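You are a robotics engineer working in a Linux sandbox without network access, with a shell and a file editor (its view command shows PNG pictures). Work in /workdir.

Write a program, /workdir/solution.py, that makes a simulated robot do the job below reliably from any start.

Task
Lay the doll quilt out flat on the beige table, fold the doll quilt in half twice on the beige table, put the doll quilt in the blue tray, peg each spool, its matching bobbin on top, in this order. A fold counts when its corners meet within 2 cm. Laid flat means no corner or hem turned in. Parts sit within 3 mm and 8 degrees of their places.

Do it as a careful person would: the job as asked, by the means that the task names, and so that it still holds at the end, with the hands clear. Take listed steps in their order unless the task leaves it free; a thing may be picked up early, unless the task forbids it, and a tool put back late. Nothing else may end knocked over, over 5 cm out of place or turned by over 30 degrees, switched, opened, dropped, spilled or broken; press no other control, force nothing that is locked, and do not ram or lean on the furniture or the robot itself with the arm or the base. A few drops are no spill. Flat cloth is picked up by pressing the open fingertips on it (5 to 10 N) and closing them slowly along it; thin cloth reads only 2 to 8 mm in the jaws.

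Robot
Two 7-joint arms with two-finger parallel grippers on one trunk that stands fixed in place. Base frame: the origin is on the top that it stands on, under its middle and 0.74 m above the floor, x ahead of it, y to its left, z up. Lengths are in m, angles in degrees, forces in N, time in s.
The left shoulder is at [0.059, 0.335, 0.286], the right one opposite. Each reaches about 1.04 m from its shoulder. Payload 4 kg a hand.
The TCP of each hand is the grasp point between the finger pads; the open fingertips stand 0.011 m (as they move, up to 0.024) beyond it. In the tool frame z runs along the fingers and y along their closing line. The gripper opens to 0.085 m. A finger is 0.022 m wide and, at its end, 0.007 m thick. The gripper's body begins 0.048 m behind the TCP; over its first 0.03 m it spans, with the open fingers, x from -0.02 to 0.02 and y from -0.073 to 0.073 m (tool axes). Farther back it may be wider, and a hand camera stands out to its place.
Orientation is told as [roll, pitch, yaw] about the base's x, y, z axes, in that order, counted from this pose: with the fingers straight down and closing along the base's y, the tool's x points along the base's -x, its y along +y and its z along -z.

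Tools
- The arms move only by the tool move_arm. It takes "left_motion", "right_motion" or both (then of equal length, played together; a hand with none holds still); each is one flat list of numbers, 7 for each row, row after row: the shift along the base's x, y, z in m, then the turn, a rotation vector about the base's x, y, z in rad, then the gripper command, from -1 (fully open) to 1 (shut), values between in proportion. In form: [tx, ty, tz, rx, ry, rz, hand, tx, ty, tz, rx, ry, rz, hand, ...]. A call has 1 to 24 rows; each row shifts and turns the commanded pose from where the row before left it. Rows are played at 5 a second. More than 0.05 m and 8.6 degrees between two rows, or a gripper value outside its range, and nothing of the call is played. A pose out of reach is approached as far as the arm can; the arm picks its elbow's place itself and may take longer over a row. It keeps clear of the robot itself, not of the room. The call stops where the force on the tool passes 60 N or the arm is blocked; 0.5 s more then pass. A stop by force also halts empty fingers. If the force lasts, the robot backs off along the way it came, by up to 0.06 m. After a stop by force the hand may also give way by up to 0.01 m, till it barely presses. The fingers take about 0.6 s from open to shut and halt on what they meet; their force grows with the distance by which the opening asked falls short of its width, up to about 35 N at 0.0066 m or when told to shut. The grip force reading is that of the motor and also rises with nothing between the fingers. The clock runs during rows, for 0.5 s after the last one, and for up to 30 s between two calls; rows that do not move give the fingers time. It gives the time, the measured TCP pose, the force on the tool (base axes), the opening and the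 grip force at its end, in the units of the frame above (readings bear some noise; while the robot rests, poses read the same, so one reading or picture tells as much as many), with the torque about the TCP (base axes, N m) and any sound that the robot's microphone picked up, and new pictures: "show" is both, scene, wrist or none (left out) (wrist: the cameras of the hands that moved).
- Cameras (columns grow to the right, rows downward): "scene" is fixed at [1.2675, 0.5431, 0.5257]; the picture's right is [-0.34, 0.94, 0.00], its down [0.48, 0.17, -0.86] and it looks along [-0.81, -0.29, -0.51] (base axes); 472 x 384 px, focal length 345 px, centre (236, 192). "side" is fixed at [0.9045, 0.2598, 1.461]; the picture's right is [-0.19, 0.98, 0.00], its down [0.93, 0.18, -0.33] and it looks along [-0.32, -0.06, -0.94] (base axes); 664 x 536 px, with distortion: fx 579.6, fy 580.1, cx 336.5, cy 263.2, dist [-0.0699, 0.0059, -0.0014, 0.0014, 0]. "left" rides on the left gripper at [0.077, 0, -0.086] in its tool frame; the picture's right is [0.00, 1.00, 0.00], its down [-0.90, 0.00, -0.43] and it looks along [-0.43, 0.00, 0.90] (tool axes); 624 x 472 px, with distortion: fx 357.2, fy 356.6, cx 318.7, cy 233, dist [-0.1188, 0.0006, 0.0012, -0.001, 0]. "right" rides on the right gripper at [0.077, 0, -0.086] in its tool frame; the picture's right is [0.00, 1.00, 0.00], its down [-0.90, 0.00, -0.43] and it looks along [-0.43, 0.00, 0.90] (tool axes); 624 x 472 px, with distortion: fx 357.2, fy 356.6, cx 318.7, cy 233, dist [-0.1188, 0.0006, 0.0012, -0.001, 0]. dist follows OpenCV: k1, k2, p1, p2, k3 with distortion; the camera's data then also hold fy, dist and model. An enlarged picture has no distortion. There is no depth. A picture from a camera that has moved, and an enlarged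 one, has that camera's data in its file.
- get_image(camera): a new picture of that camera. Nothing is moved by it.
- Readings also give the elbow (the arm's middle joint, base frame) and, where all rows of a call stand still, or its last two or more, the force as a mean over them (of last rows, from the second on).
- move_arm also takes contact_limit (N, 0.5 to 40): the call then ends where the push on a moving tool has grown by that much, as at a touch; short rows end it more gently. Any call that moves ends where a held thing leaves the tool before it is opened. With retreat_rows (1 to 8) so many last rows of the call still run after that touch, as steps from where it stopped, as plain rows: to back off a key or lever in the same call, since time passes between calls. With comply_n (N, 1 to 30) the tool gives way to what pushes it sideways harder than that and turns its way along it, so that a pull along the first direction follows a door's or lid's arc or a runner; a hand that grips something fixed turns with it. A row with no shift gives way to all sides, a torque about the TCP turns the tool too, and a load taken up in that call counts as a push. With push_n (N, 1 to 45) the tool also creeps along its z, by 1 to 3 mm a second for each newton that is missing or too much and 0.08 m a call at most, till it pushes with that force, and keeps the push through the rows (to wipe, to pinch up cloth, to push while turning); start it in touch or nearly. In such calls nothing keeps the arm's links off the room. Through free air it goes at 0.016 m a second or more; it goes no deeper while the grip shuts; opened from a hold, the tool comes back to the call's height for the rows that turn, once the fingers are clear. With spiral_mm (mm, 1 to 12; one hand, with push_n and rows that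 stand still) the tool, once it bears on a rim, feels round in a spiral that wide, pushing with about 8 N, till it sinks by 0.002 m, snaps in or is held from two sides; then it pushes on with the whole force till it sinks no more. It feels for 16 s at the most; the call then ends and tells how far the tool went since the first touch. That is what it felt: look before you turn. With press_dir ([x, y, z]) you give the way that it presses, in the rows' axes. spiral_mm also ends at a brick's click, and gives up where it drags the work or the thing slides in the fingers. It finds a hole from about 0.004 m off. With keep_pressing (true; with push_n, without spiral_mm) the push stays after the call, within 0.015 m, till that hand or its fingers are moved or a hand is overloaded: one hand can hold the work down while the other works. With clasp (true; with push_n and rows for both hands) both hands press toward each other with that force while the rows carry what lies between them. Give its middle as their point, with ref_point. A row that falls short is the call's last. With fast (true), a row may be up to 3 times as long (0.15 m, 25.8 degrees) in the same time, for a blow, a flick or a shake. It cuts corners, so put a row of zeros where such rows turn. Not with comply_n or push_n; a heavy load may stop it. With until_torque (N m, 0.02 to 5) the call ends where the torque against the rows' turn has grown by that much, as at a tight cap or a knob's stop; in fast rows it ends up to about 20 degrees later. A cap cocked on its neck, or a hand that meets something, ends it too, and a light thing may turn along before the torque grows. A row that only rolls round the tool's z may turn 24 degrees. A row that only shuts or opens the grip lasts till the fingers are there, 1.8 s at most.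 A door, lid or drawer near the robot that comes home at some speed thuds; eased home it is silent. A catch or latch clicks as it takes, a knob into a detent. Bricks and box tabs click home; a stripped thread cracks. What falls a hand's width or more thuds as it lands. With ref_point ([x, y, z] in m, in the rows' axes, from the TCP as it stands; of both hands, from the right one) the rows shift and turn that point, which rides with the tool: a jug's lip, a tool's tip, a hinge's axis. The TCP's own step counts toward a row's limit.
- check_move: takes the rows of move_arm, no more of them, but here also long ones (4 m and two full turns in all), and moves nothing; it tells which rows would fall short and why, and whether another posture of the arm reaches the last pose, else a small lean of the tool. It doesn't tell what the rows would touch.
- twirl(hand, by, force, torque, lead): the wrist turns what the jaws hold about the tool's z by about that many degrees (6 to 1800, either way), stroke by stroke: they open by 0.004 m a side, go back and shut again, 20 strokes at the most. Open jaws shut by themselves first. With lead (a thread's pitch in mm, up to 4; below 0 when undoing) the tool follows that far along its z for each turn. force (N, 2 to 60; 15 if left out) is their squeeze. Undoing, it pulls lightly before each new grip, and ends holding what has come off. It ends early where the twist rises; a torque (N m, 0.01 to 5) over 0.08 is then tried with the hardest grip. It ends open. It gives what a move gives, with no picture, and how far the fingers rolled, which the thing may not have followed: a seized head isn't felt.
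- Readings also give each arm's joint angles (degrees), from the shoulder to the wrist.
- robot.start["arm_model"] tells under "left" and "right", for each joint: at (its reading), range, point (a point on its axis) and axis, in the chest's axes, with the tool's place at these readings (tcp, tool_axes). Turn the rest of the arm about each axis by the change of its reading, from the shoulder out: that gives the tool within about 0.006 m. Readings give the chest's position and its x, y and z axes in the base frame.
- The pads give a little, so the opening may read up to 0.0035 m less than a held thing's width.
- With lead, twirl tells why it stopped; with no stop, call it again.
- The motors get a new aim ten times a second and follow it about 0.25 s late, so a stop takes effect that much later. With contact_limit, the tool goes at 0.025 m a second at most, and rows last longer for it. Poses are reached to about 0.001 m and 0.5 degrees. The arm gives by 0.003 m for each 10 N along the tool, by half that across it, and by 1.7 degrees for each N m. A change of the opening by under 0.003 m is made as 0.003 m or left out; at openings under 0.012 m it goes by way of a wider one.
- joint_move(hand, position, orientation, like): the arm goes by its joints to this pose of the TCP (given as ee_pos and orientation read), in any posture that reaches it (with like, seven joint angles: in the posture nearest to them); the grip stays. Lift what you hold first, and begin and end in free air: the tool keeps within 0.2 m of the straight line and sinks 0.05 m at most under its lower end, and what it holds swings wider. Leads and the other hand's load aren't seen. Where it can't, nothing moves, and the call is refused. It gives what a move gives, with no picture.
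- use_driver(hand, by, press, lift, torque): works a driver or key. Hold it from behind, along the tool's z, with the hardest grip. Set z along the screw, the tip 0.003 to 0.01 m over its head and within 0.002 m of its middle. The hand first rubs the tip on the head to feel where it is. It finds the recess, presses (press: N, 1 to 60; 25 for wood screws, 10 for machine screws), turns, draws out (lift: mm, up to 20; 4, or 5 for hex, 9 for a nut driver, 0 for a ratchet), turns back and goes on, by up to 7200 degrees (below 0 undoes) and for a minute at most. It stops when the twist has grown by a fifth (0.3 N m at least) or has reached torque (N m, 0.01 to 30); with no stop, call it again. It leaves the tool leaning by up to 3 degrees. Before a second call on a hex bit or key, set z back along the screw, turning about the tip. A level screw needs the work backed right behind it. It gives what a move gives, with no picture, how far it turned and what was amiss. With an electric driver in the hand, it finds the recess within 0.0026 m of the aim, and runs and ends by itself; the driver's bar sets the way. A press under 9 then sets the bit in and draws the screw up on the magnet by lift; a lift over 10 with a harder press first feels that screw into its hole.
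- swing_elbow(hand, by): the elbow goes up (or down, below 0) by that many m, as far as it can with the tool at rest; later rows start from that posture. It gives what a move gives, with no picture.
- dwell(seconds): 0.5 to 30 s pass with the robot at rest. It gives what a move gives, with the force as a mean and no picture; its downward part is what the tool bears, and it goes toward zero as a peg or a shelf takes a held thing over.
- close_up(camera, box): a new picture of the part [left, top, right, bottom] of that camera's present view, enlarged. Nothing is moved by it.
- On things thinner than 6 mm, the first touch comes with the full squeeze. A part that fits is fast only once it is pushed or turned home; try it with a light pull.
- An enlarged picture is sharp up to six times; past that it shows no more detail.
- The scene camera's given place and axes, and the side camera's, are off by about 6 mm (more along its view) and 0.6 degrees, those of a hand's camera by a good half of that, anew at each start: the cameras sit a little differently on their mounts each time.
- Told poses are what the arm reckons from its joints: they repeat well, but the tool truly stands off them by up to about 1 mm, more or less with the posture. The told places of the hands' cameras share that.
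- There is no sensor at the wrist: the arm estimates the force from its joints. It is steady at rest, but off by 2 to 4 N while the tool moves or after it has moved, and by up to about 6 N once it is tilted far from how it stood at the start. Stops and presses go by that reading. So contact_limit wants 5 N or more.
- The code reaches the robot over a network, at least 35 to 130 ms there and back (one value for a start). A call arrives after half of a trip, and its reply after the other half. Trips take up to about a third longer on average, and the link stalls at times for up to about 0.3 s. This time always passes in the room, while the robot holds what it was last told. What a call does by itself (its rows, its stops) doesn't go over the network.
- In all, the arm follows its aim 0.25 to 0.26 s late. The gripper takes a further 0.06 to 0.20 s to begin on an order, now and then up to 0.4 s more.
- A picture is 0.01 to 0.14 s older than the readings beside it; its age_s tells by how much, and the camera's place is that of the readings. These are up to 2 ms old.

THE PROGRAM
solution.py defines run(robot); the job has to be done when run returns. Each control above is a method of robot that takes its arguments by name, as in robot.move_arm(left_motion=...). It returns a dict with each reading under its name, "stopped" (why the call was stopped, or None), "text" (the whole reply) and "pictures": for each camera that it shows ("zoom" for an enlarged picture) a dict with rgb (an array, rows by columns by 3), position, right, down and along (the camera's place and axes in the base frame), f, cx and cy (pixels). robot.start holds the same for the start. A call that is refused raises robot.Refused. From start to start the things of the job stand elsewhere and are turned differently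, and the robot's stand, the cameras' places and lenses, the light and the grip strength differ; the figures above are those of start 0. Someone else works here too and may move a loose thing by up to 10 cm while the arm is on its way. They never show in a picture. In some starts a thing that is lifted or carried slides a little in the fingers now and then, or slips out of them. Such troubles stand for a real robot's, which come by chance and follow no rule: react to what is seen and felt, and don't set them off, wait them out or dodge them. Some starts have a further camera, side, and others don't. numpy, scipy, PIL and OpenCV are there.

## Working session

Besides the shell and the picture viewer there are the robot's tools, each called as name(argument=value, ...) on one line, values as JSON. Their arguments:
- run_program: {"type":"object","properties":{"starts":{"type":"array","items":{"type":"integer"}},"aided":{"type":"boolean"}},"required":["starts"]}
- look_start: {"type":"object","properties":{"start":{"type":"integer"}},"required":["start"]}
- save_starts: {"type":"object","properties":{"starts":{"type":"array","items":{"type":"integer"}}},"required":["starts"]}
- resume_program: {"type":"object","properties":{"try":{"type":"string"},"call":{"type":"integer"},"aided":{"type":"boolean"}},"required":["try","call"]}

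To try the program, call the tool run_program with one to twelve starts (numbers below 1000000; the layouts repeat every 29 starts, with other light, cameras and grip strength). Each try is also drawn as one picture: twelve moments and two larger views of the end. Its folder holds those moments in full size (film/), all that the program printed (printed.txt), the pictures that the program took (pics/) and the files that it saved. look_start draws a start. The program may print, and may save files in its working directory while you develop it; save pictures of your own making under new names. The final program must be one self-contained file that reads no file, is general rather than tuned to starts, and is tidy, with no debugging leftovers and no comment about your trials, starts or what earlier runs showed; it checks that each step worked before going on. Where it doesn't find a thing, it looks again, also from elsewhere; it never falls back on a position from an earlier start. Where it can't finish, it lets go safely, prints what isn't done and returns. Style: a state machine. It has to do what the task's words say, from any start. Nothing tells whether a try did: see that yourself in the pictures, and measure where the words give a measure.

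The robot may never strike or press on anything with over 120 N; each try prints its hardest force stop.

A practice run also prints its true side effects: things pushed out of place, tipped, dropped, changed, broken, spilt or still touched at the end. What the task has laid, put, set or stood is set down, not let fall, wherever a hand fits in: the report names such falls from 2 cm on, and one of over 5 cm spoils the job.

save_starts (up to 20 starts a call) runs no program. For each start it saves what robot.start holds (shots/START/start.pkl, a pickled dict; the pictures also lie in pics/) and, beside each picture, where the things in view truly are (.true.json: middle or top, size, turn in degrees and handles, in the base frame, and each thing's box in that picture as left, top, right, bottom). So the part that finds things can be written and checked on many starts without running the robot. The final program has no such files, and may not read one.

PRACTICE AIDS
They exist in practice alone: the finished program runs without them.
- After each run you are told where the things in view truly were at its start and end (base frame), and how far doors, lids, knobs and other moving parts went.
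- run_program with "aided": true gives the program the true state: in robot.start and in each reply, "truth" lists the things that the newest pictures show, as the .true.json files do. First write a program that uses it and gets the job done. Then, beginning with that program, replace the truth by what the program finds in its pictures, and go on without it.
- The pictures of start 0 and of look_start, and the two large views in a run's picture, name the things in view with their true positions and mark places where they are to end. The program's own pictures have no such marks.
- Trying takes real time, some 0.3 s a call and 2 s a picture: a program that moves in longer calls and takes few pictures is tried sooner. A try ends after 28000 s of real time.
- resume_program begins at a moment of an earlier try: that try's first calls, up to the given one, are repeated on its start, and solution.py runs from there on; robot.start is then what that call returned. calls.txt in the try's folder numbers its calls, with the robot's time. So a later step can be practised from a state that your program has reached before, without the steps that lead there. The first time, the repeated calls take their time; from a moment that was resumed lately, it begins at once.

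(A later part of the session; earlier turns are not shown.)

```bash
cd /workdir && cat src/e_scene.py src/f_cloth.py
```

```text
# ---------------------------------------------------------------------------- the scene

class Scene:
    """Where things were last seen."""

    def __init__(self):
        self.tray = self.stand = self.board = self.quilt = None
        self.parts = {}
        self.pegged = {}
        self.seen_from = {}

    def note_furniture(self, view):
        """Takes over the places that a view shows, where things have moved or it shows them better."""
        for name, find in (("tray", find_tray), ("stand", find_stand), ("board", find_board)):
            old, new = getattr(self, name), find(view)
            if new is None:
                continue
            distance = norm(view.origin - at(new.centre, 0.0))
            if old is not None:
                new.angle = old.angle + (new.angle - old.angle + 90) % 180 - 90
            if old is None or distance < self.seen_from[name] + 0.02 or norm(new.centre - old.centre) > 0.015:
                log(name, new.centre.round(4), new.angle, true_rect(dict(tray='blue tray', stand='peg stand', board='')[name]))  #DBG
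                setattr(self, name, new)
                self.seen_from[name] = distance

    def shows_things(self, view, points, rgb):
        """Which of these points on the table have the stand, the board or the tray before them."""
        covered = np.zeros(len(points), bool)
        for rect, top in ((self.stand, STAND_TOP), (self.board, BOARD_TOP), (self.tray, TRAY_RIM)):
            if rect is not None:
                raised = view.origin + (points - view.origin) * (1 - top / view.origin[2])
                within = np.minimum(rect.distance(points), rect.distance(raised)) < 0.01
                if rect is self.tray:
                    within &= tray_blue(rgb) | (rect.distance(raised) > -0.012)
                covered |= within
        return covered

    def obstacles(self, without=None, cloth=True):
        """Points on everything that a hand has to keep clear of."""
        points = [part.body() for key, part in self.parts.items() if key != without]
        if self.tray is not None:
            points.append([at(xy, z) for xy in self.tray.rim(0.006) for z in (TRAY_RIM, TRAY_RIM / 2)])
        if self.board is not None:
            rim = Rect(self.board.centre, self.board.angle, np.add(BOARD_SIZE, 0.012))
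            points.append([at(xy, BOARD_TOP - 0.002) for xy in rim.grid(0.006)])
        if self.stand is not None:
            points.append([at(xy, STAND_TOP) for xy in self.stand.grid(0.006)])
            for index, xy in enumerate(peg_places(self.stand)):
                points.append([at(xy, z) for z in np.arange(PEG_TOP + 0.004, 0, -0.005)])
                if index in self.pegged.values():
                    points.append(Part("spool", None, at(xy, PEG_TOP - 0.006)).body())
        if cloth and self.quilt is not None:
            points.append([at(xy, 0.015) for xy in self.quilt.outline[::3]])
        return np.vstack([np.zeros((0, 3))] + [np.reshape(p, (-1, 3)) for p in points])

    def work_area(self):
        """A free square of the quilt's size on the table, as near as may be to where both hands reach best."""
        best = (SHOULDER["left"][:2] + SHOULDER["right"][:2]) / 2 + 0.38 * U - 0.14 * V
        fixed = np.vstack([rect.rim(0.01) for rect in (self.tray, self.stand, self.board) if rect is not None])

        def cost(area):
            room = Rect(area.centre, area.angle, (QUILT_SIDE, QUILT_SIDE + 0.06)).distance(fixed).min()
            return norm(area.centre - best) + 0.003 * abs(area.angle - TABLE_YAW) - 2 * min(room, 0.035) - 6 * min(room, 0.01)

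        return min((Rect(best + u * U + v * V, TABLE_YAW + turn, (QUILT_SIDE, QUILT_SIDE))
                    for u in np.arange(-0.06, 0.081, 0.005) for v in np.arange(-0.04, 0.161, 0.02)
                    for turn in (0, -10, 10, -20, 20)), key=cost)


# ---------------------------------------------------------------------------- handling the quilt

@dataclass
class Pinch:
    """Where open fingertips press on the cloth, and how the hand shifts while they close."""
    xy: np.ndarray
    yaw: float
    lean: float
    width: float
    shift: tuple = (0.0, 0.0)


PACKET_SPAN, PACKET_YAW = 0.128, TABLE_YAW + 40


def stance(hand, direction, span):
    """The yaw and lean of one of two hands side by side, the left one toward the direction.

    Hands that are close lean apart, to keep their wrists clear of each other.
    """
    lean = np.interp(span, [PACKET_SPAN, 0.22], [9.0, 0.0]) * (1 if hand == "left" else -1)
    return (direction, lean) if span < 0.16 else (direction + 180, -lean)


def pair(middle, z, direction, span, trail=(0.0, 0.0)):
    """Way points for both hands side by side. trail is a further tilt, for hands that are close."""
    ways = {}
    for hand, side in zip(HANDS, (1, -1)):
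        yaw, lean = stance(hand, direction, span)
        ways[hand] = dict(p=at(middle + side * span / 2 * along(direction), z), yaw=yaw,
                          tilt="reach" if span > 0.22 or z > 0.26 else leaning(yaw, lean) + trail)
    return ways


class QuiltHandler:
    """Looks at, spreads, folds and carries the quilt.

    Cloth is always lifted clear and then drawn over the table as it is lowered, so that it
    comes to lie straight behind the hands.
    """

    HELD_GAP = 0.0009

    def __init__(self, arms, eyes, scene):
        self.arms, self.eyes, self.scene = arms, eyes, scene
        self.area = None
        self.untouched = False
        self.drawn = np.zeros(2)

    def look(self):
        """Finds the quilt's whole outline from above, with more pictures where one doesn't do."""
        scene = self.scene
        near = self.area.centre if scene.quilt is None else scene.quilt.centre
        spots = [self.area.centre + u * U + v * V for u, v in ((0, 0), (0.27, 0.1), (-0.3, -0.05), (0.27, -0.12))]
        hand = "left" if near @ U > self.area.centre @ U + 0.12 or near @ U < self.area.centre @ U - 0.15 else "right"
        aim, views = near, []
        for _ in range(5):
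            self.arms.park(HANDS[hand == "left"])
            offset, height = (0.11, 0.51) if hand == "right" else (0.0, 0.42)
            views.append(self.eyes.look_down(hand, aim - offset * U, height, TABLE_YAW + 180))
            scene.note_furniture(views[-1])
            quilt = find_quilt(views, near, scene)
            if quilt is not None and not len(quilt.hidden):
                scene.quilt, self.untouched = quilt, True
                show(quilt)  #DBG
                return quilt
            if quilt is None:
                hand, near, views = "left", spots[0], []
                spots.append(spots.pop(0))
            aim = near if quilt is None else 0.7 * quilt.hidden[len(quilt.hidden) // 2] + 0.3 * quilt.centre
        raise Mishap("the whole quilt doesn't show")

    def feasible(self, pinches):
        """Gives each pinch the least lean that its hand can take there; tells whether all have one."""
        obstacles = self.scene.obstacles(cloth=False)
        for hand, pinch in pinches.items():
            for lean in sorted(pinch.lean + np.arange(-30, 31, 2), key=lambda lean: abs(lean - pinch.lean)):
                tilt = leaning(pinch.yaw, lean)
                if (all(in_reach(hand, at(pinch.xy, z), pinch.yaw, tilt) for z in (0.02, 0.12))
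                        and clearance(at(pinch.xy, 0.022), tool_axes(pinch.yaw, tilt), pinch.width, obstacles) > 0.005):
                    pinch.lean = lean
                    break
            else:
                return False
        return True

    def touch(self, pinches, quilt):
        """Sets the open fingertips on the cloth, after a closer look at each spot."""
        arms, self.untouched = self.arms, False
        ways = {h: [dict(p=at(p.xy, 0.10), yaw=p.yaw, tilt=leaning(p.yaw, p.lean), gap=p.width)] for h, p in pinches.items()}
        if len(pinches) == 2:
            apart = pinches["left"].xy - pinches["right"].xy
            aside = unit(apart) * max(0.32 - norm(apart), 0.0) / 2
            for hand, side in zip(HANDS, (1, -1)):
                ways[hand].insert(0, dict(ways[hand][0], p=at(pinches[hand].xy + side * aside, 0.17)))
        else:
            (hand, only), = pinches.items()
            arms.park(HANDS[hand == "left"])
            ways[hand].insert(0, dict(ways[hand][0], p=at(only.xy, 0.17)))
        arms.move(ways)
        for hand, pinch in pinches.items():
            if norm(arms.pos(hand) - at(pinch.xy, 0.10)) > 0.006:
                raise Mishap("the %s hand doesn't get to the quilt" % hand)
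            if quilt is None: continue  #DBG
            drift = quilt.drift(self.eyes.look(hand), pinch.xy)
            if drift is not None:
                pinch.xy = pinch.xy + drift
            elif not quilt.still_at(self.eyes.last, pinch.xy):
                raise Mishap("the quilt has moved")
        arms.move({h: [dict(p=at(p.xy, 0.036), yaw=p.yaw, tilt=leaning(p.yaw, p.lean))] for h, p in pinches.items()})
        arms.move({h: [dict(p=at(p.xy, 0.005))] for h, p in pinches.items()}, step=0.005, contact_limit=6)
        mark('touch', arms)  #DBG

    def pinch(self, pinches, quilt, push=7):
        """Presses the open fingertips on the cloth and closes them along it."""
        arms = self.arms
        self.touch(pinches, quilt)
        arms.play({h: [[*np.divide(p.shift, 4), 0, 0, 0, 0, grip] for grip in np.linspace(arms.grip[h], 1, 5)[1:]]
                   + [[0, 0, 0, 0, 0, 0, 1]] for h, p in pinches.items()}, push_n=push)
        mark('closed', arms)  #DBG
        self.check_grip(pinches)

    def gather(self, pinches, quilt, press, lead=0):
        """A pinch for several layers: slow, and under a steady press that keeps them from sliding on each other.

        The right hand is ahead of the left one by lead steps.
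        """
        arms = self.arms
        self.touch(pinches, quilt)
        ways = {h: [] for h in pinches}
        for hand, pinch in pinches.items():
            start = arms.pos(hand)
            for closed, share in zip((0, 0, 0, 0.04, 0.08, 0.13, 0.19, 0.26, 0.34, 0.43, 0.53, 0.64, 0.76, 0.88, 1, 1, 1), [1] * 13 + [0.7] + [0.3] * 3):
                gap = pinch.width * (1 - closed)
                longer = (tip_reach(gap) - tip_reach(pinch.width)) * arms.axes(hand)[:, 2]
                ways[hand].append(dict(p=start + at(closed * np.array(pinch.shift), -share * press * ARM_GIVE) - longer, gap=gap))
        arms.move(dict(left=ways["left"][:1] * lead + ways["left"], right=ways["right"] + ways["right"][-1:] * lead))
        mark('closed', arms)  #DBG
        self.check_grip(pinches)

    def check_grip(self, hands):
        for hand in hands:
            if self.arms.gap(hand) < self.HELD_GAP:
                raise Mishap("the %s hand has no cloth" % hand)

    def carry(self, pairs, step=0.045):
        self.arms.move({h: [ways[h] for ways in pairs] for h in HANDS}, step=step)
        mark('carried', self.arms)  #DBG
        self.check_grip(HANDS)

    def held_pair(self):
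        """The middle between the hands, and the direction and distance from the right one to the left."""
        left, right = (self.arms.pos(h)[:2] for h in HANDS)
        return (left + right) / 2, heading(left - right), norm(left - right)

    def release(self, hands, gap):
        """Opens the fingers and draws them out of the cloth, the two hands away from each other."""
        arms = self.arms
        arms.set_gap(hands, gap)
        out = {h: arms.pos(h) - 0.05 * arms.axes(h)[:, 2] for h in hands}
        ways = {h: [dict(p=p), dict(p=at(p, max(p[2], 0.13)))] for h, p in out.items()}
        if len(hands) == 2:
            middle, direction, span = self.held_pair()
            for hand, way in pair(middle, 0.2, direction, max(span, 0.32)).items():
                ways[hand].append(dict(p=way["p"], tilt="reach"))
        while arms.move(ways, may_stop=True) and "left the tool" in arms.read["stopped"]:
            pass
        mark('released', arms)  #DBG

    def put_down(self):
        """After a mishap, lowers whatever cloth is still held onto the work area and lets go."""
        arms, area = self.arms, self.area
        shut = [h for h in HANDS if arms.grip[h] > 0.99]
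        if any(arms.gap(h) >= self.HELD_GAP and arms.pos(h)[2] > 0.06 for h in shut):
            middle, direction, span = self.held_pair()
            close = len(shut) == 2 and span < 0.16
            high, angle = (0.24, PACKET_YAW + 30) if close else (0.39, area.angle)
            path = [(area.centre + 0.06 * V, high), (area.centre + 0.03 * V, 0.2), (area.centre - 0.1 * V, 0.05)]
            if len(shut) == 2:
                pairs = [pair(middle, high, direction, span)] + [pair(xy, z, angle, span) for xy, z in path]
                ways = {h: [ways[h] for ways in pairs] for h in HANDS}
            else:
                ways = {h: [dict(p=at(xy, z), tilt="reach") for xy, z in [(arms.pos(h), high)] + path] for h in shut}
            arms.move(ways, may_stop=True)
            self.scene.quilt = None
        if shut:
            self.release(shut, 0.04)

    def drape(self, quilt, skip):
        """Lifts the quilt by a corner, or the likeliest thing to one, and draws it out along its diagonal."""
        arms, hand = self.arms, "left"
        merit = (np.minimum(quilt.turn, 90) / 90 + quilt.is_hem + 4 * np.linalg.norm(quilt.outline - quilt.centre, axis=1))
        choices = []
        for i in np.argsort(-merit):
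            if len(choices) <= skip and all(norm(quilt.outline[i] - c.xy) > 0.05 for c in choices):
                inward = quilt.inward_at(i)
                options = [Pinch(quilt.outline[i] + 0.05 * inward, heading(inward) + turn, 0.0, 0.05) for turn in (0, 180)]
                choices += [p for p in options if self.feasible({hand: p})][:1]
        if not choices:
            raise Mishap("no edge of the quilt is in reach")
        log('DRAPE', skip, round(choices[-1].xy @ U, 3), round(choices[-1].xy @ V, 3))  #DBG
        self.pinch({hand: choices[-1]}, quilt)
        forward = -unit(self.area.axes.sum(0))
        ways = [dict(p=at(self.area.centre + d * forward, z), yaw=heading(forward) - 90, tilt="reach")
                for d, z in ((-0.28, 0.48), (-0.23, 0.34), (0.12, 0.07), (0.21, 0.04))]
        arms.go(hand, dict(p=at(arms.pos(hand), 0.12)), dict(p=at((arms.pos(hand)[:2] + quilt.centre) / 2, 0.36), tilt="reach"), ways[0])
        mark('hanging', arms)  #DBG
        self.check_grip([hand])
        arms.go(hand, *ways[1:], step=0.035)
        self.release([hand], 0.05)
        self.scene.quilt, self.drawn = None, forward
        return True

    def edge_pinches(self, edge, inset, depth, width):
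        """A pinch across an edge near each of its ends, or None if the hands can't get there."""
        for give in ((0, 0), (0.025, 0), (0, 0.025), (0.05, 0), (0, 0.05)):
            spots = edge.spots(inset + give[0], inset + give[1])
            if abs(wrap(heading(spots[0] - spots[1]) - TABLE_YAW - 35)) > 90:
                spots.reverse()
            apart = spots[0] - spots[1]
            pinches = {h: Pinch(xy + depth * edge.inward, *stance(h, heading(apart), norm(apart)), width, width / 2 * edge.inward)
                       for h, xy in zip(HANDS, spots)}
            if norm(apart) > 0.18 and self.feasible(pinches):
                return pinches
        return None

    def spread(self, quilt, edges, turn_over=False):
        """Lifts the quilt by the best of these edges, pulls that taut and lays it down square.

        The best is a long hem that trailed when the quilt was last laid down.
        """
        def merit(edge, pinches):
            return min(norm(pinches["left"].xy - pinches["right"].xy), 0.28) + 0.14 * edge.hem + 0.03 * edge.inward @ self.drawn

        grasps = [(edge, pinches) for edge in edges for pinches in [self.edge_pinches(edge, 0.024, 0.034, 0.05)] if pinches]
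        if not grasps:
            return False
        edge, pinches = max(grasps, key=lambda grasp: merit(*grasp))
        log('SPREAD', round(edge.length, 3), round(edge.hem, 2), [(round(p.xy @ U, 3), round(p.xy @ V, 3), p.lean) for p in pinches.values()])  #DBG
        self.pinch(pinches, quilt)
        arms, area = self.arms, self.area
        middle, direction, span = self.held_pair()
        forward = np.sign(edge.inward @ across(along(direction))) * (1 if turn_over else -1) * area.axes[1]
        centre = area.centre + np.clip((middle - quilt.centre) @ along(direction), -0.03, 0.03) * area.axes[0]
        arms.move({h: [dict(p=at(arms.pos(h), 0.12))] for h in HANDS})
        self.carry([pair((middle + quilt.centre) / 2, 0.3, direction, span),
                    pair(centre - 0.08 * forward, 0.39, (direction + area.angle) / 2, span),
                    pair(centre - 0.16 * forward, 0.39, area.angle, span)])
        taut = pair(centre - 0.16 * forward, 0.39, area.angle, max(span, 0.37))
        arms.move({h: [dict(p=taut[h]["p"])] for h in HANDS}, step=0.004, contact_limit=5)
        log('stretch', round(span, 3), round(self.held_pair()[2], 3))  #DBG
        self.check_grip(HANDS)
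        span = max(span, self.held_pair()[2] - 0.008)
        self.carry([pair(centre + d * forward, z, area.angle, span) for d, z in
                    ((-0.21, 0.35), (-0.18, 0.29), (0.03, 0.10), (0.145, 0.07), (0.11, 0.033))], step=0.03)
        if not turn_over:
            arms.move({h: [dict(p=at(arms.pos(h), 0.015))] for h in HANDS}, step=0.005, contact_limit=5)
            arms.play({h: [[*(0.045 * forward + outward * 0.004 * area.axes[0]) / 4, 0, 0, 0, 0, grip]
                           for grip in np.linspace(1, grip_command(0.05), 5)[1:]] for h, outward in zip(HANDS, (1, -1))}, push_n=5)
        self.release(HANDS, 0.05)
        self.scene.quilt, self.drawn = None, forward
        return True

    def wipe_out(self, quilt):
        """Turns out a corner that lies over: the shut fingertips slide under it, lift it over and press it down."""
        arms, flap = self.arms, quilt.corner_gaps.max()
        corner = quilt.corners[quilt.corner_gaps.argmax()]
        inward = unit(quilt.centre - corner)
        for hand, turn in product(HANDS[::-1], (0, 180)):
            spot = Pinch(corner + 0.011 * inward, heading(inward) + turn, 0.0, 0.0)
            if self.feasible({hand: spot}) and abs(spot.lean) < 5:
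                break
        else:
            return False
        log('WIPE', hand, turn, quilt.corner_gaps.round(3))  #DBG
        arc = [(2 * flap + 0.02, 0.03), (2 * flap + 0.02, 0.003), (1.8 * flap, 0.003), (1.5 * flap, 0.55 * flap),
               (flap, 0.7 * flap), (-0.008, 0.55 * flap)]
        ways = [dict(p=at(spot.xy + d * inward, z + tip_reach(0.0))) for d, z in arc]
        self.untouched = False
        arms.park(HANDS[hand == "left"])
        arms.travel(hand, ways[0]["p"], spot.yaw, leaning(spot.yaw, spot.lean), gap=0.0)
        arms.go(hand, *ways[1:], step=0.006)
        arms.go(hand, dict(p=at(arms.pos(hand), 0.01)), step=0.005, contact_limit=5)
        mark('wiped', arms)  #DBG
        arms.go(hand, dict(p=at(arms.pos(hand), 0.1)))
        return True

    def smooth(self, quilt):
        """Presses on a whole hem and drags the quilt by it, which draws out the rucks behind."""
        arms, area = self.arms, self.area
        hems = [edge for edge in quilt.edges if edge.hem > 0.85 and edge.length > 0.29 and abs(edge.inward @ area.axes[1]) > 0.8]
        drags = []
        for edge in hems:
            spots = self.edge_pinches(edge, 0.035, 0.024, 0.02)
            forward = -np.sign(edge.inward @ area.axes[1]) * area.axes[1]
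            lead = (edge.points.mean(0) - area.centre) @ forward
            if spots and lead < QUILT_SIDE / 2 + 0.03:
                drags.append((np.ptp(edge.depths) + 0.2 * lead, edge, spots, forward, lead))
        if not drags:
            return False
        _, edge, spots, forward, lead = min(drags, key=lambda drag: drag[0])
        log('SMOOTH', round(lead, 3), forward @ V)  #DBG
        self.touch(spots, quilt)
        middle, _, span = self.held_pair()
        aside = (middle - area.centre) @ area.axes[0] - np.clip((edge.points.mean(0) - area.centre) @ area.axes[0], -0.03, 0.03)
        goal = area.centre + (max(QUILT_SIDE / 2, lead + np.clip(0.5 * (1 - quilt.share), 0.045, 0.09)) - 0.024) * forward + aside * area.axes[0]
        arms.play({h: [[*(way["p"] - arms.pos(h))[:2] / 7, 0, 0, 0, 0, arms.grip[h]]] * 7
                   for h, way in pair(goal, 0.0, area.angle, span + 0.008).items()}, push_n=5)
        self.release(HANDS, 0.02)
        self.scene.quilt = None
        return True

    def line_pinches(self, middle, direction, span, width, shift=(0.0, 0.0)):
        """Two pinches across a line, or None if the hands can't get there."""
        pinches = {h: Pinch(way["p"][:2], *stance(h, direction, span), width, shift)
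                   for h, way in pair(middle, 0.0, direction, span).items()}
        return pinches if self.feasible(pinches) else None

    def first_fold_pinches(self, quilt):
        corners = quilt.corners
        left, right = corners[[0, 3]].mean(0), corners[[1, 2]].mean(0)
        return self.line_pinches((left + right) / 2, heading(left - right), norm(left - right) - 0.033, 0.05)

    def fold_once(self, quilt):
        """Lifts the flat quilt along its middle and lays the two halves down on each other."""
        pinches = self.first_fold_pinches(quilt)
        self.pinch(pinches, quilt)
        middle, direction, span = self.held_pair()
        centre, forward = self.area.centre, self.area.axes[1]
        self.carry([pair(middle, 0.05, direction, span), pair(middle - 0.04 * forward, 0.2, direction, span)]
                   + [pair(centre + d * forward, z, self.area.angle, span) for d, z in
                      ((-0.14, 0.20), (-0.11, 0.15), (0.0, 0.05), (0.04, 0.035))], step=0.03)
        self.release(HANDS, 0.05)
        self.scene.quilt = None

    def lay_packet(self, goal, angle, path):
        """Lifts what both hands hold, swings it round to an angle and lays it down with the fingers trailing.

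        The path's points are the distance ahead of the goal, the height, and the lean of the fingers.
        """
        middle, direction, span = self.held_pair()
        span += PAR.get('st', 0.004)
        forward = along(angle - 90)
        ahead, high, lean = path[0]
        turns = [(t, direction + t * (angle - direction)) for t in (1 / 3, 2 / 3)]
        self.carry([pair(middle, 0.05, direction, span), pair(middle, high, direction, span)]
                   + [pair(middle + t * (goal + ahead * forward - middle), high, turned, span, -t * lean * along(turned - 90)) for t, turned in turns]
                   + [pair(goal + ahead * forward, high, angle, span, -lean * forward)], step=0.04)
        self.carry([pair(goal + d * forward, z, angle, span, -lean * forward) for d, z, lean in path[1:]], step=0.03)
        self.release(HANDS, 0.035)
        self.scene.quilt = None

    def fold_twice(self, quilt):
        """Lifts the folded strip across its middle and lays the two halves down on each other."""
        box = quilt.box
        direction = box.angle + 90 * (box.size[0] > box.size[1])
        middle = box.centre + PAR.get('o2', 0.003) * along(direction + 90) - PAR.get('l2', 0.003) * along(direction)
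        pinches = self.line_pinches(middle, direction, PAR.get('span2', PACKET_SPAN), PAR.get('w2', FULL_GAP))
        if pinches is None:
            return False
        self.gather(pinches, quilt, PAR.get('push2', 25), lead=PAR.get('lead', 4))
        self.lay_packet(self.area.centre - 0.03 * U + 0.02 * V, PACKET_YAW,
                        ((-0.14, 0.21, 35), (-0.09, 0.15, 35), (0.0, 0.065, 35), (0.025, 0.04, 35), (0.04, 0.03, 35)))
        return True

    def stow(self, quilt):
        """Lifts the packet by its second fold and lays it into the tray, square with the walls."""
        box, tray = quilt.box, self.scene.tray
        turns = int(np.round((PACKET_YAW - box.angle) / 90))
        direction = box.angle + 90 * turns
        inward = along(direction + 90)
        width = PAR.get('w3', 0.07)
        edge = box.centre - inward * (np.roll(box.size, turns)[1] / 2 - width / 2 + PAR.get('d3', 0.01))
        edge = edge + along(direction) * quilt.middle_along(edge, along(direction))
        pinches = self.line_pinches(edge, direction, PACKET_SPAN, width, width / 2 * inward)
        if pinches is None:
            return False
        self.gather(pinches, quilt, PAR.get('push3', 12))
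        square = (tray.angle - TABLE_YAW + 45) % 90 - 45
        self.lay_packet(tray.centre, TABLE_YAW + 90 + np.clip(square, -25, 15),
                        PAR.get('path3', ((-0.07, 0.20, 35), (-0.07, 0.16, 35), (-0.05, 0.125, 30), (0.02, 0.06, 20), (0.035, 0.04, 20))))
        return True
```

```bash
cd /workdir && cat src/g_parts.py src/h_job.py
```

```text
# ---------------------------------------------------------------------------- handling spools and bobbins

@dataclass
class Hold:
    """A part in the hand: its top's middle in the tool frame, and the lean at which it was taken."""
    part: Part
    offset: np.ndarray
    lean: float

    def tcp(self, top, yaw):
        return top - tool_axes(yaw, leaning(yaw, self.lean)) @ self.offset


class PartHandler:
    """Picks, sets down and pegs spools and bobbins with the left hand, the one that reaches them."""

    HAND = "left"
    CLEAR_HEIGHT = 0.145
    JAW_ROOM = 0.016

    def __init__(self, arms, eyes, scene):
        self.arms, self.eyes, self.scene = arms, eyes, scene
        self.hold = None

    def choose_pose(self, tcp_for, gap, poses, without=None):
        """Of (yaw, lean) pairs, the one in reach that best keeps clear of other things."""
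        points = self.scene.obstacles(without)
        points = points[np.linalg.norm(points[:, :2] - tcp_for(*poses[0])[:2], axis=1) < 0.25]
        ranked = []
        for yaw, lean in poses:
            p, tilt = tcp_for(yaw, lean), leaning(yaw, lean)
            if all(in_reach(self.HAND, q, yaw, tilt) for q in (p, at(p, self.CLEAR_HEIGHT))):
                room = clearance(p, tool_axes(yaw, tilt), gap, points)
                effort = abs(lean) + 0.1 * abs(wrap(yaw - easy_yaw(self.HAND, p)))
                ranked.append((effort - 6000 * min(room, 0.003) - 2000 * min(room, 0.009), yaw, lean, room))
        if not ranked:
            raise Mishap("a place is out of the hand's reach")
        log('pose', np.round(min(ranked), 3))  #DBG
        return min(ranked)[1:3]

    def yaws(self, xy):
        return easy_yaw(self.HAND, xy) + np.arange(-120, 121, 10)

    def locate(self, key):
        """Finds a part afresh from two sides, which also gives its height."""
        part = self.scene.parts.pop(key)
        sideways = across(along(easy_yaw(self.HAND, part.top)))
        sightings = []
        for side in (-1, 1):
            view = self.eyes.look_down(self.HAND, part.top[:2] + side * 0.045 * sideways, 0.25)
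            seen = [p for p in find_parts(view, part.top, 0.14) if p.kind == part.kind
                    and (p.colour == part.colour or p.colour is None and norm(p.top[:2] - part.top[:2]) < 0.02)]
            if seen:
                part = min(seen, key=lambda p: norm(p.top - part.top) + 0.03 * (not p.upright))
                part.colour = key[0]
                sightings.append((view, part))
        self.scene.note_furniture(view)
        if len(sightings) < 2:
            raise Mishap("the %s %s isn't where it was" % key)
        top, miss = triangulate([(view, p.top) for view, p in sightings])
        log('locate', key, top.round(4), round(miss, 4), [p.lies_along for _, p in sightings], true_top(key))  #DBG
        askew = [p for _, p in sightings if not p.upright]
        grounds = [z for rect, z in ((self.scene.board, BOARD_TOP), (self.scene.stand, STAND_TOP))
                   if rect is not None and rect.distance(top) < 0.008] + [0.0]
        if askew:
            part = Part(part.kind, part.colour, at(top, askew[0].top[2]), askew[0].lies_along)
        else:
            ground = min(grounds, key=lambda z: abs(top[2] - HEIGHT[part.kind] - z))
            if miss > 0.002:
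                raise Mishap("the %s %s moved" % key)
            part.top = at(top, ground + HEIGHT[part.kind])
        self.scene.parts[key] = part
        return part

    @staticmethod
    def grasp_point(part, yaw, lean):
        """The TCP that puts the pads on a part's middle, the fingertips just off what it stands on."""
        axes = tool_axes(yaw, leaning(yaw, lean))
        ground = max(part.top[2] - HEIGHT[part.kind], 0.0) if part.upright else 0.0
        if part.kind == "spool" and part.upright:
            return at(part.top, ground + 0.028) - 0.005 * axes[:, 2]
        lowest = axes @ [-0.011, 0, tip_reach(0.03)]
        return at(part.top[:2] + 0.011 * (1 - lean / 50) * along(yaw), ground + 0.0015) - lowest

    def pick(self, key, goal, poses=None):
        """Takes hold of a part, leaning the hand at least as much as it will have to at the goal."""
        arms, hand = self.arms, self.HAND
        part = self.locate(key)
        widths = {yaw: 2 * RADIUS[part.kind] for yaw in self.yaws(part.top)}
        if part.kind == "spool" and not part.upright:
            widths = {part.lies_along + turn: HEIGHT["spool"] if turn % 180 else 2 * RADIUS["spool"] for turn in (0, 90, 180, 270)}
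        least = norm(reaching_tilt(hand, at(goal + 0.02 * unit(goal - SHOULDER[hand][:2]), self.CLEAR_HEIGHT)))
        poses = poses(part) if poses else [(yaw, lean) for yaw in widths for lean in range(0, 46, 5) if lean >= least]
        yaw, lean = self.choose_pose(lambda *pose: self.grasp_point(part, *pose), max(widths.values()) + self.JAW_ROOM, poses, key)
        gap = widths.get(yaw, 2 * RADIUS[part.kind]) + self.JAW_ROOM
        pose = dict(yaw=yaw, tilt=leaning(yaw, lean))
        p = self.grasp_point(part, yaw, lean)
        arms.travel(hand, at(p, part.top[2] + 0.045), height=self.CLEAR_HEIGHT, gap=gap, **pose)
        if part.upright:
            top, share = fit_face(self.eyes.look(hand), part.top, (RADIUS[part.kind], HOLE_RADIUS), 0.004)
            log('pregrasp', (top - part.top).round(4), round(share, 2))  #DBG
            if share < 0.55:
                raise Mishap("the %s %s isn't under the hand" % key)
            part.top = top
            p = self.grasp_point(part, yaw, lean)
        arms.go(hand, dict(p=at(p, part.top[2] + 0.03), **pose))
        if arms.go(hand, dict(p=p), step=0.005, contact_limit=6):
            log('touched', arms.pos(hand) - p)  #DBG
            if arms.pos(hand)[2] > p[2] + 0.009:
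                raise Mishap("a finger came down on something beside the %s %s" % key)
            arms.go(hand, dict(p=arms.pos(hand) + [0, 0, 0.003]))
        arms.set_gap([hand], 0.0)
        self.hold = Hold(part, arms.axes(hand).T @ (part.top - arms.pos(hand)) * [1, 0, 1], lean)
        log('closed', arms.gap(hand), (arms.pos(hand) - p).round(4), self.hold.offset.round(4))  #DBG
        del self.scene.parts[key]
        self.check_grip()
        return yaw

    def check_grip(self):
        if self.arms.gap(self.HAND) < HEIGHT["bobbin"] - 0.004:
            part, self.hold = self.hold.part, None
            raise Mishap("the %s %s isn't in the hand" % (part.colour, part.kind))

    def carry(self, p, yaw):
        """Takes the held part to a pose, no higher than the things on the way ask for."""
        arms, hand = self.arms, self.HAND
        here, points = arms.pos(hand), self.scene.obstacles()
        way = Rect((here + p)[:2] / 2, heading(p - here), (norm((p - here)[:2]), 0.0))
        height = points[way.distance(points) < 0.075, 2].max(initial=0.0) + 0.055
        ways = [dict(p=at(here, max(height, here[2]))), dict(p=at(p, max(height, p[2])), yaw=yaw, tilt=leaning(yaw, self.hold.lean))]
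        stopped = arms.go(hand, *ways, dict(p=p), step=0.035, may_stop=True)
        self.check_grip()
        if stopped:
            raise Mishap(arms.read["stopped"])

    def lower(self, z):
        """Sinks till the hand or what it holds touches."""
        self.arms.go(self.HAND, dict(p=at(self.arms.pos(self.HAND), z)), step=0.005, contact_limit=6)
        self.check_grip()

    def let_go(self):
        arms, hand = self.arms, self.HAND
        arms.set_gap([hand], arms.gap(hand) + self.JAW_ROOM)
        self.hold = None
        arms.go(hand, dict(p=at(arms.pos(hand), self.CLEAR_HEIGHT)), step=0.03)

    def ground(self, xy):
        board = self.scene.board
        return BOARD_TOP if board is not None and board.distance(xy) < 0 else 0.0

    def free_spot(self, near, keep_off=None):
        """The level spot nearest to this one with room for the hand round it, well in from the table's edges."""
        scene = self.scene
        spots = View.grid(SHOULDER[self.HAND], 0.8, 0.0, 0.01).reshape(-1, 3)[:, :2]
        reach = np.linalg.norm(spots - SHOULDER[self.HAND][:2], axis=1)
        spots = spots[on_table(spots, 0.06) & (spots @ V < 0.12) & (reach > 0.36) & (reach < 0.78)]
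        for rect, inside in ((scene.board, -0.025), (scene.tray, -1.0)):
            if rect is not None:
                spots = spots[(rect.distance(spots) > 0.035) | (rect.distance(spots) < inside)]
        if scene.quilt is not None:
            spots = spots[~scene.quilt.covers(spots)]
        points = scene.obstacles()
        room = cKDTree(points[points[:, 2] > BOARD_TOP, :2]).query(spots)[0]
        if keep_off is not None:
            room = np.minimum(room, keep_off.distance(spots) - 0.015)
        return spots[(np.linalg.norm(spots - near[:2], axis=1) - 30 * np.minimum(room, 0.055)).argmin()]

    def set_down(self, xy, yaws=None):
        """Puts the held part down the way up that it was taken."""
        hold, part = self.hold, self.hold.part
        top = at(xy, self.ground(xy) + (HEIGHT[part.kind] if part.upright else part.top[2]))
        poses = [(yaw, hold.lean) for yaw in (self.yaws(xy) if yaws is None else yaws)]
        yaw, _ = self.choose_pose(lambda yaw, _: hold.tcp(top, yaw), self.arms.gap(self.HAND) + self.JAW_ROOM, poses)
        self.carry(hold.tcp(top, yaw) + [0, 0, 0.02], yaw)
        self.lower(hold.tcp(top, yaw)[2] - 0.012)
        self.let_go()
        self.scene.parts[part.colour, part.kind] = Part(part.kind, part.colour, top, part.lies_along)

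    def stand_up(self, key, xy):
        """Takes a part that lies or leans to a clear spot, and there turns it upright if it still lies."""
        arms, hand = self.arms, self.HAND
        sideways = easy_yaw(hand, xy) + 90
        yaw = self.pick(key, xy)
        self.set_down(xy, sideways + yaw - self.hold.part.lies_along + np.array([0, 180]) if self.hold.part.lies_along is not None else None)
        if self.locate(key).upright:
            return
        yaw = self.pick(key, xy, lambda part: [(part.lies_along + turn, 55) for turn in (0, 180)])
        part, lean = self.hold.part, -35 if key[1] == "spool" else 0
        middle = arms.axes(hand).T @ (at(part.top, RADIUS[part.kind]) - arms.pos(hand))
        low = at(xy, HEIGHT[part.kind] / 2) - tool_axes(yaw, leaning(yaw, lean)) @ middle
        arms.go(hand, dict(p=at(arms.pos(hand), 0.07)), dict(p=at(low, 0.07), yaw=yaw, tilt=leaning(yaw, lean)),
                dict(p=low + [0, 0, 0.018]), step=0.03)
        self.lower(low[2] - 0.006)
        self.let_go()
        self.scene.parts[key] = Part(part.kind, part.colour, at(xy, HEIGHT[part.kind]))

    def see_hold(self, view):
        """Measures where the part sits in the fingers; tells whether it shows upright there."""
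        hold = self.hold
        expected = view.tcp + view.tool @ hold.offset
        top, share = fit_face(view, expected, (RADIUS[hold.part.kind], HOLE_RADIUS), 0.005, 0.009)
        log('hold', (top - expected).round(4), round(share, 2))  #DBG
        if abs(top[2] - expected[2]) < 0.004:
            top[2] = expected[2]
        if share > 0.4:
            hold.offset = view.tool.T @ (top - view.tcp)
        return share > 0.4

    def peg_yaw(self, index, seat):
        """The yaw that reaches a peg with the hand well clear of the other one."""
        hold, places = self.hold, peg_places(self.scene.stand)
        other = Part("spool", None, at(places[1 - index], PEG_TOP)).body()

        def merit(yaw):
            tilt = leaning(yaw, hold.lean)
            room = clearance(hold.tcp(at(places[index], seat), yaw), tool_axes(yaw, tilt),
                             2 * RADIUS[hold.part.kind] + self.JAW_ROOM, other)
            return (all(in_reach(self.HAND, hold.tcp(at(places[index], z), yaw), yaw, tilt) for z in (seat, 0.15)),
                    8000 * min(room, 0.015) - abs(wrap(yaw - easy_yaw(self.HAND, places[index]))))

        yaw = max(self.yaws(places[index]), key=merit)
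        return yaw if merit(yaw)[0] else None

    def sight_peg(self, index, yaw):
        """Holds the part above a peg so that the camera sees both; gives the peg's place or None."""
        hold, place = self.hold, peg_places(self.scene.stand)[index]
        axes = tool_axes(yaw, leaning(yaw, hold.lean))
        sight = axes @ Rotation.from_euler("y", -min(hold.lean + 4, 18), degrees=True).apply([0, 0, 1])
        z = hold.tcp(at(place, PEG_TOP + HEIGHT[hold.part.kind] + 0.016), yaw)[2]
        camera = axes @ CAMERA_IN_TOOL
        self.carry(at(place, PEG_TOP) - sight * (z + camera[2] - PEG_TOP) / -sight[2] - camera, yaw)
        view = self.eyes.look(self.HAND)
        if hold.part.kind == "spool":
            return find_peg_tip(view, place)
        top, share = fit_face(view, at(place, SEAT["spool"]), (RADIUS["spool"],), 0.009)
        log('spool rim', top.round(4), round(share, 2))  #DBG
        return top[:2] if share > 0.7 else None

    def peg(self, index):
        """Threads the held part onto a peg and lets go once it is all the way down; tells whether it went."""
        arms, hand, hold = self.arms, self.HAND, self.hold
        kind = hold.part.kind
        for _ in range(4):
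            yaw = self.peg_yaw(index, SEAT[kind])
            if yaw is None:
                break
            pose = dict(yaw=yaw, tilt=leaning(yaw, hold.lean))
            tip = self.sight_peg(index, yaw)
            if tip is None:
                self.carry(at(arms.pos(hand)[:2] + 0.03 * along(yaw), 0.24), yaw)
                self.scene.note_furniture(self.eyes.look(hand))
                continue
            if not self.see_hold(self.eyes.last):
                break
            over = hold.tcp(at(tip, PEG_TOP + HEIGHT[kind] + 0.005), yaw)
            arms.go(hand, dict(p=over + [0, 0, 0.008], **pose), step=0.03)
            arms.go(hand, dict(p=over, **pose))
            log('over', (arms.pos(hand) - over).round(4), true_over(self, hold.part))  #DBG
            down = hold.tcp(at(tip, SEAT[kind]), yaw)[2]
            self.lower(down - 0.006)
            log('pegged', kind, round(arms.pos(hand)[2] - down, 4), arms.read['left_ft_force'])  #DBG
            if arms.pos(hand)[2] > down + 0.006:
                p0 = arms.pos(hand)  #DBG
                arms.play({hand: [[0, 0, 0, 0, 0, 0, 1]]}, may_stop=True, push_n=8, spiral_mm=7, press_dir=[0, 0, -1])
                log('spiral', (arms.pos(hand) - p0).round(4), round(arms.pos(hand)[2] - down, 4), true_over(self, hold.part), arms.read['stopped'])  #DBG
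                self.check_grip()
            if arms.pos(hand)[2] < down + 0.006:
                self.let_go()
                return True
            arms.go(hand, dict(p=at(arms.pos(hand), over[2] + 0.01)), step=0.02)
        return False

    def seated(self, key, index):
        """Whether a part shows as the topmost one on a peg, at the height that it has there."""
        colour, kind = key
        for side in (-1, 1, 0):
            spot = peg_places(self.scene.stand)[index] + 0.05 * side * across(along(self.scene.stand.angle))
            view = self.eyes.look_down(self.HAND, spot, 0.27)
            self.scene.note_furniture(view)
            top, share = fit_face(view, at(peg_places(self.scene.stand)[index], SEAT[kind]), (RADIUS[kind],), 0.007)
            log('seated', key, (top[:2] - peg_places(self.scene.stand)[index]).round(4), round(share, 2), part_colour(view, kind, top))  #DBG
            if share > 0.6 and part_colour(view, kind, top) in (colour, None):
                return True
        return False


# ---------------------------------------------------------------------------- the job

class State(Enum):
    SURVEY = "find everything on the table"
    CLEAR = "clear the work area"
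    FLATTEN = "lay the quilt out flat"
    FOLD_ONCE = "fold the quilt in half"
    FOLD_TWICE = "fold the quilt in half again"
    STOW = "put the quilt in the tray"
    CHECK_TRAY = "see that the quilt lies folded in the tray"
    PEG = "peg the spools and bobbins"
    CHECK_PEGS = "see that the spools and bobbins sit on their pegs"
    DONE = "nothing"


TRIES = {State.SURVEY: 12, State.CLEAR: 30, State.FLATTEN: 45, State.FOLD_ONCE: 14, State.FOLD_TWICE: 14,
         State.STOW: 14, State.CHECK_TRAY: 10, State.PEG: 30, State.CHECK_PEGS: 40}
PART_KEYS = [(colour, kind) for colour in ("orange", "teal") for kind in ("spool", "bobbin")]
SURVEY_SPOTS = [u * U + v * V for u, v in ((0.67, -0.27), (0.48, -0.22), (0.16, -0.2), (0.66, 0.08), (0.76, -0.36), (0.34, -0.1))]


class Job:
    """The state machine. Each state looks first, does one step and names the next state."""

    def __init__(self, robot):
        self.robot = robot
        self.arms = Arms(robot)
        self.eyes = Eyes(self.arms)
        self.scene = Scene()
        self.cloth = QuiltHandler(self.arms, self.eyes, self.scene)
        self.parts = PartHandler(self.arms, self.eyes, self.scene)
        self.moves = []

    def run(self, state=State.SURVEY):
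        tries = dict(TRIES)
        while state is not State.DONE and tries[state] > 0:
            tries[state] -= 1
            enter(state)  #DBG
            try:
                state = getattr(self, state.name.lower())()
            except (Mishap, self.robot.Refused) as mishap:
                print("%s: %s" % (state.value, mishap))
                log('MISHAP', mishap)  #DBG
                self.recover()
        self.withdraw()
        if state is not State.DONE:
            states = list(State)
            print("Not done: " + "; ".join(s.value for s in states[states.index(state):-1]))

    def recover(self):
        """Puts down whatever the hands hold, so that the step can begin afresh."""
        for _ in range(3):
            try:
                if self.parts.hold:
                    self.parts.check_grip()
                    self.parts.set_down(self.parts.free_spot(self.arms.pos(PartHandler.HAND)))
                self.cloth.put_down()
                return
            except (Mishap, self.robot.Refused):
                continue
        self.parts.hold = None

    def withdraw(self):
        for hand in HANDS:
            with suppress(Mishap, self.robot.Refused):
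                self.arms.park(hand)

    def missing_parts(self):
        return [key for key in PART_KEYS if key not in self.scene.parts and key not in self.scene.pegged]

    def search(self, spots, enough):
        """Looks down on spot after spot, noting what shows, till there is enough."""
        scene = self.scene
        self.arms.park("right")
        for spot in spots:
            if enough():
                return
            view = self.eyes.look_down("left", spot, 0.44, TABLE_YAW + 180 if spot @ U > 0.4 else None)
            scene.note_furniture(view)
            quilt = find_quilt([view], spot, scene)
            if quilt is not None and (scene.quilt is None or not len(quilt.hidden)):
                scene.quilt = quilt
            for part in find_parts(view, spot, 0.3):
                key = part.colour, part.kind
                doubtful = not part.upright and (key in scene.parts or quilt is not None and quilt.covers(part.top))
                if part.colour and key not in scene.pegged and not doubtful and not (key in scene.parts and scene.parts[key].upright):
                    scene.parts[key] = part
                    log('part', part, true_top(key))  #DBG

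    def survey(self):
        scene = self.scene
        self.search(SURVEY_SPOTS, lambda: scene.tray and scene.stand and scene.quilt and not self.missing_parts())
        return State.CLEAR if scene.tray and scene.stand else State.SURVEY

    def in_the_way(self):
        """The parts that the quilt could sweep away or come to lie on."""
        area, quilt = self.cloth.area, self.scene.quilt
        swept = Rect(area.centre, area.angle, (QUILT_SIDE, 2 * QUILT_SIDE))
        keys = []
        for key, part in self.scene.parts.items():
            margin = 0.05 if part.kind == "spool" else 0.033
            beside = quilt is not None and np.linalg.norm(quilt.outline - part.top[:2], axis=1).min() < margin
            if beside or swept.distance(part.top) < margin:
                keys.append(key)
        return swept, keys

    def clear(self):
        self.cloth.area = self.scene.work_area()
        log('area', self.cloth.area.centre @ U, self.cloth.area.centre @ V, self.cloth.area.angle)  #DBG
        self.search(SURVEY_SPOTS, lambda: not self.missing_parts())
        swept, keys = self.in_the_way()
        if not keys:
            return State.FLATTEN
        spot = self.parts.free_spot(self.scene.parts[keys[0]].top, swept)
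        self.parts.pick(keys[0], spot)
        self.parts.set_down(spot)
        return State.CLEAR

    def flatten(self):
        quilt = self.cloth.look()
        if quilt.flat and self.cloth.first_fold_pinches(quilt):
            return State.FOLD_ONCE
        self.cloth.area = self.scene.work_area()
        for name, move in self.flattening_moves(quilt):
            self.moves.append(name)
            if move():
                break
        return State.FLATTEN

    def since(self, *names):
        """The flattening moves tried since the last one of these names."""
        return list(takewhile(lambda name: name not in names, reversed(self.moves)))

    def flattening_moves(self, quilt):
        """The moves that could help, the gentlest first; those that were just tried in vain are left out."""
        cloth = self.cloth
        lying = self.since("spread", "turn over", "drape")
        lifts = self.since("drape").count("spread")
        hems = [edge for edge in quilt.edges if edge.hem > 0.6]
        if quilt.share > 0.92 and "smooth" in lying and quilt.corner_gaps.max() > CORNER_GAP:
            if lying.count("wipe") < 1 + (len(lying) > 2):
                yield "wipe", lambda: cloth.wipe_out(quilt)
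            if quilt.corner_gaps.max() < 0.025 and quilt.is_hem.mean() > 0.93:
                yield "turn over", lambda: cloth.spread(quilt, hems, turn_over=True)
        if self.moves[-1:] != ["turn over"] and lying.count("smooth") < np.searchsorted([0.74, 0.88, 0.92], quilt.share):
            yield "smooth", lambda: cloth.smooth(quilt)
        if lifts < (8 if quilt.share > 0.6 else 4):
            yield "spread", lambda: cloth.spread(quilt, quilt.edges if lifts < 2 else hems)
        yield "drape", lambda: cloth.drape(quilt, skip=self.moves.count("drape") // 2 % 3)

    def seen_quilt(self):
        """The quilt as it lies now, looked at again unless it was left alone since the last look."""
        return self.scene.quilt if self.cloth.untouched else self.cloth.look()

    def fold_once(self):
        self.moves = []
        quilt = self.seen_quilt()
        if not (quilt.flat and self.cloth.first_fold_pinches(quilt)):
            return State.FLATTEN
        self.cloth.fold_once(quilt)
        return State.FOLD_TWICE

    def fold_twice(self):
        quilt = self.cloth.look()
        return State.STOW if quilt.folded(1) and self.cloth.fold_twice(quilt) else State.FLATTEN

    def stow(self):
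        quilt = self.cloth.look()
        if not quilt.folded(2):
            return State.FLATTEN
        self.scene.note_furniture(self.eyes.look_down("right", self.scene.tray.centre + 0.07 * U, 0.42, TABLE_YAW + 180))
        return State.CHECK_TRAY if self.cloth.stow(quilt) else State.FLATTEN

    def check_tray(self):
        self.arms.park("right")
        view = self.eyes.look_down("left", self.scene.tray.centre + 0.04 * V, 0.4)
        self.scene.note_furniture(view)
        self.scene.quilt = find_quilt([view], self.scene.tray.centre, self.scene)
        show(self.scene.quilt)  #DBG
        return State.PEG

    def peg(self):
        scene, parts = self.scene, self.parts
        key = next(key for key in PART_KEYS if key not in scene.pegged)
        self.search(SURVEY_SPOTS, lambda: key in scene.parts)
        if key not in scene.parts:
            raise Mishap("the %s %s doesn't show" % key)
        if not scene.parts[key].upright:
            parts.stand_up(key, parts.free_spot(self.cloth.area.centre))
            return State.PEG
        index = PART_KEYS.index(key) // 2
        parts.pick(key, peg_places(scene.stand)[index])
        if parts.hold.part.upright and parts.peg(index):
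            scene.pegged[key] = index
        else:
            parts.set_down(parts.free_spot(self.cloth.area.centre + 0.1 * U))
        return State.CHECK_PEGS

    def check_pegs(self):
        """Looks at the pile that was last added to, and at both once they are complete."""
        pegged = self.scene.pegged
        keys = [key for key in pegged if key[1] == "bobbin"] if len(pegged) == len(PART_KEYS) else list(pegged)[-1:]
        for key in keys:
            if not self.parts.seated(key, pegged[key]):
                print("the %s %s doesn't sit on its peg" % key)
                del pegged[key]
        return State.DONE if len(pegged) == len(PART_KEYS) else State.PEG


def run(robot):
    Job(robot).run()
```

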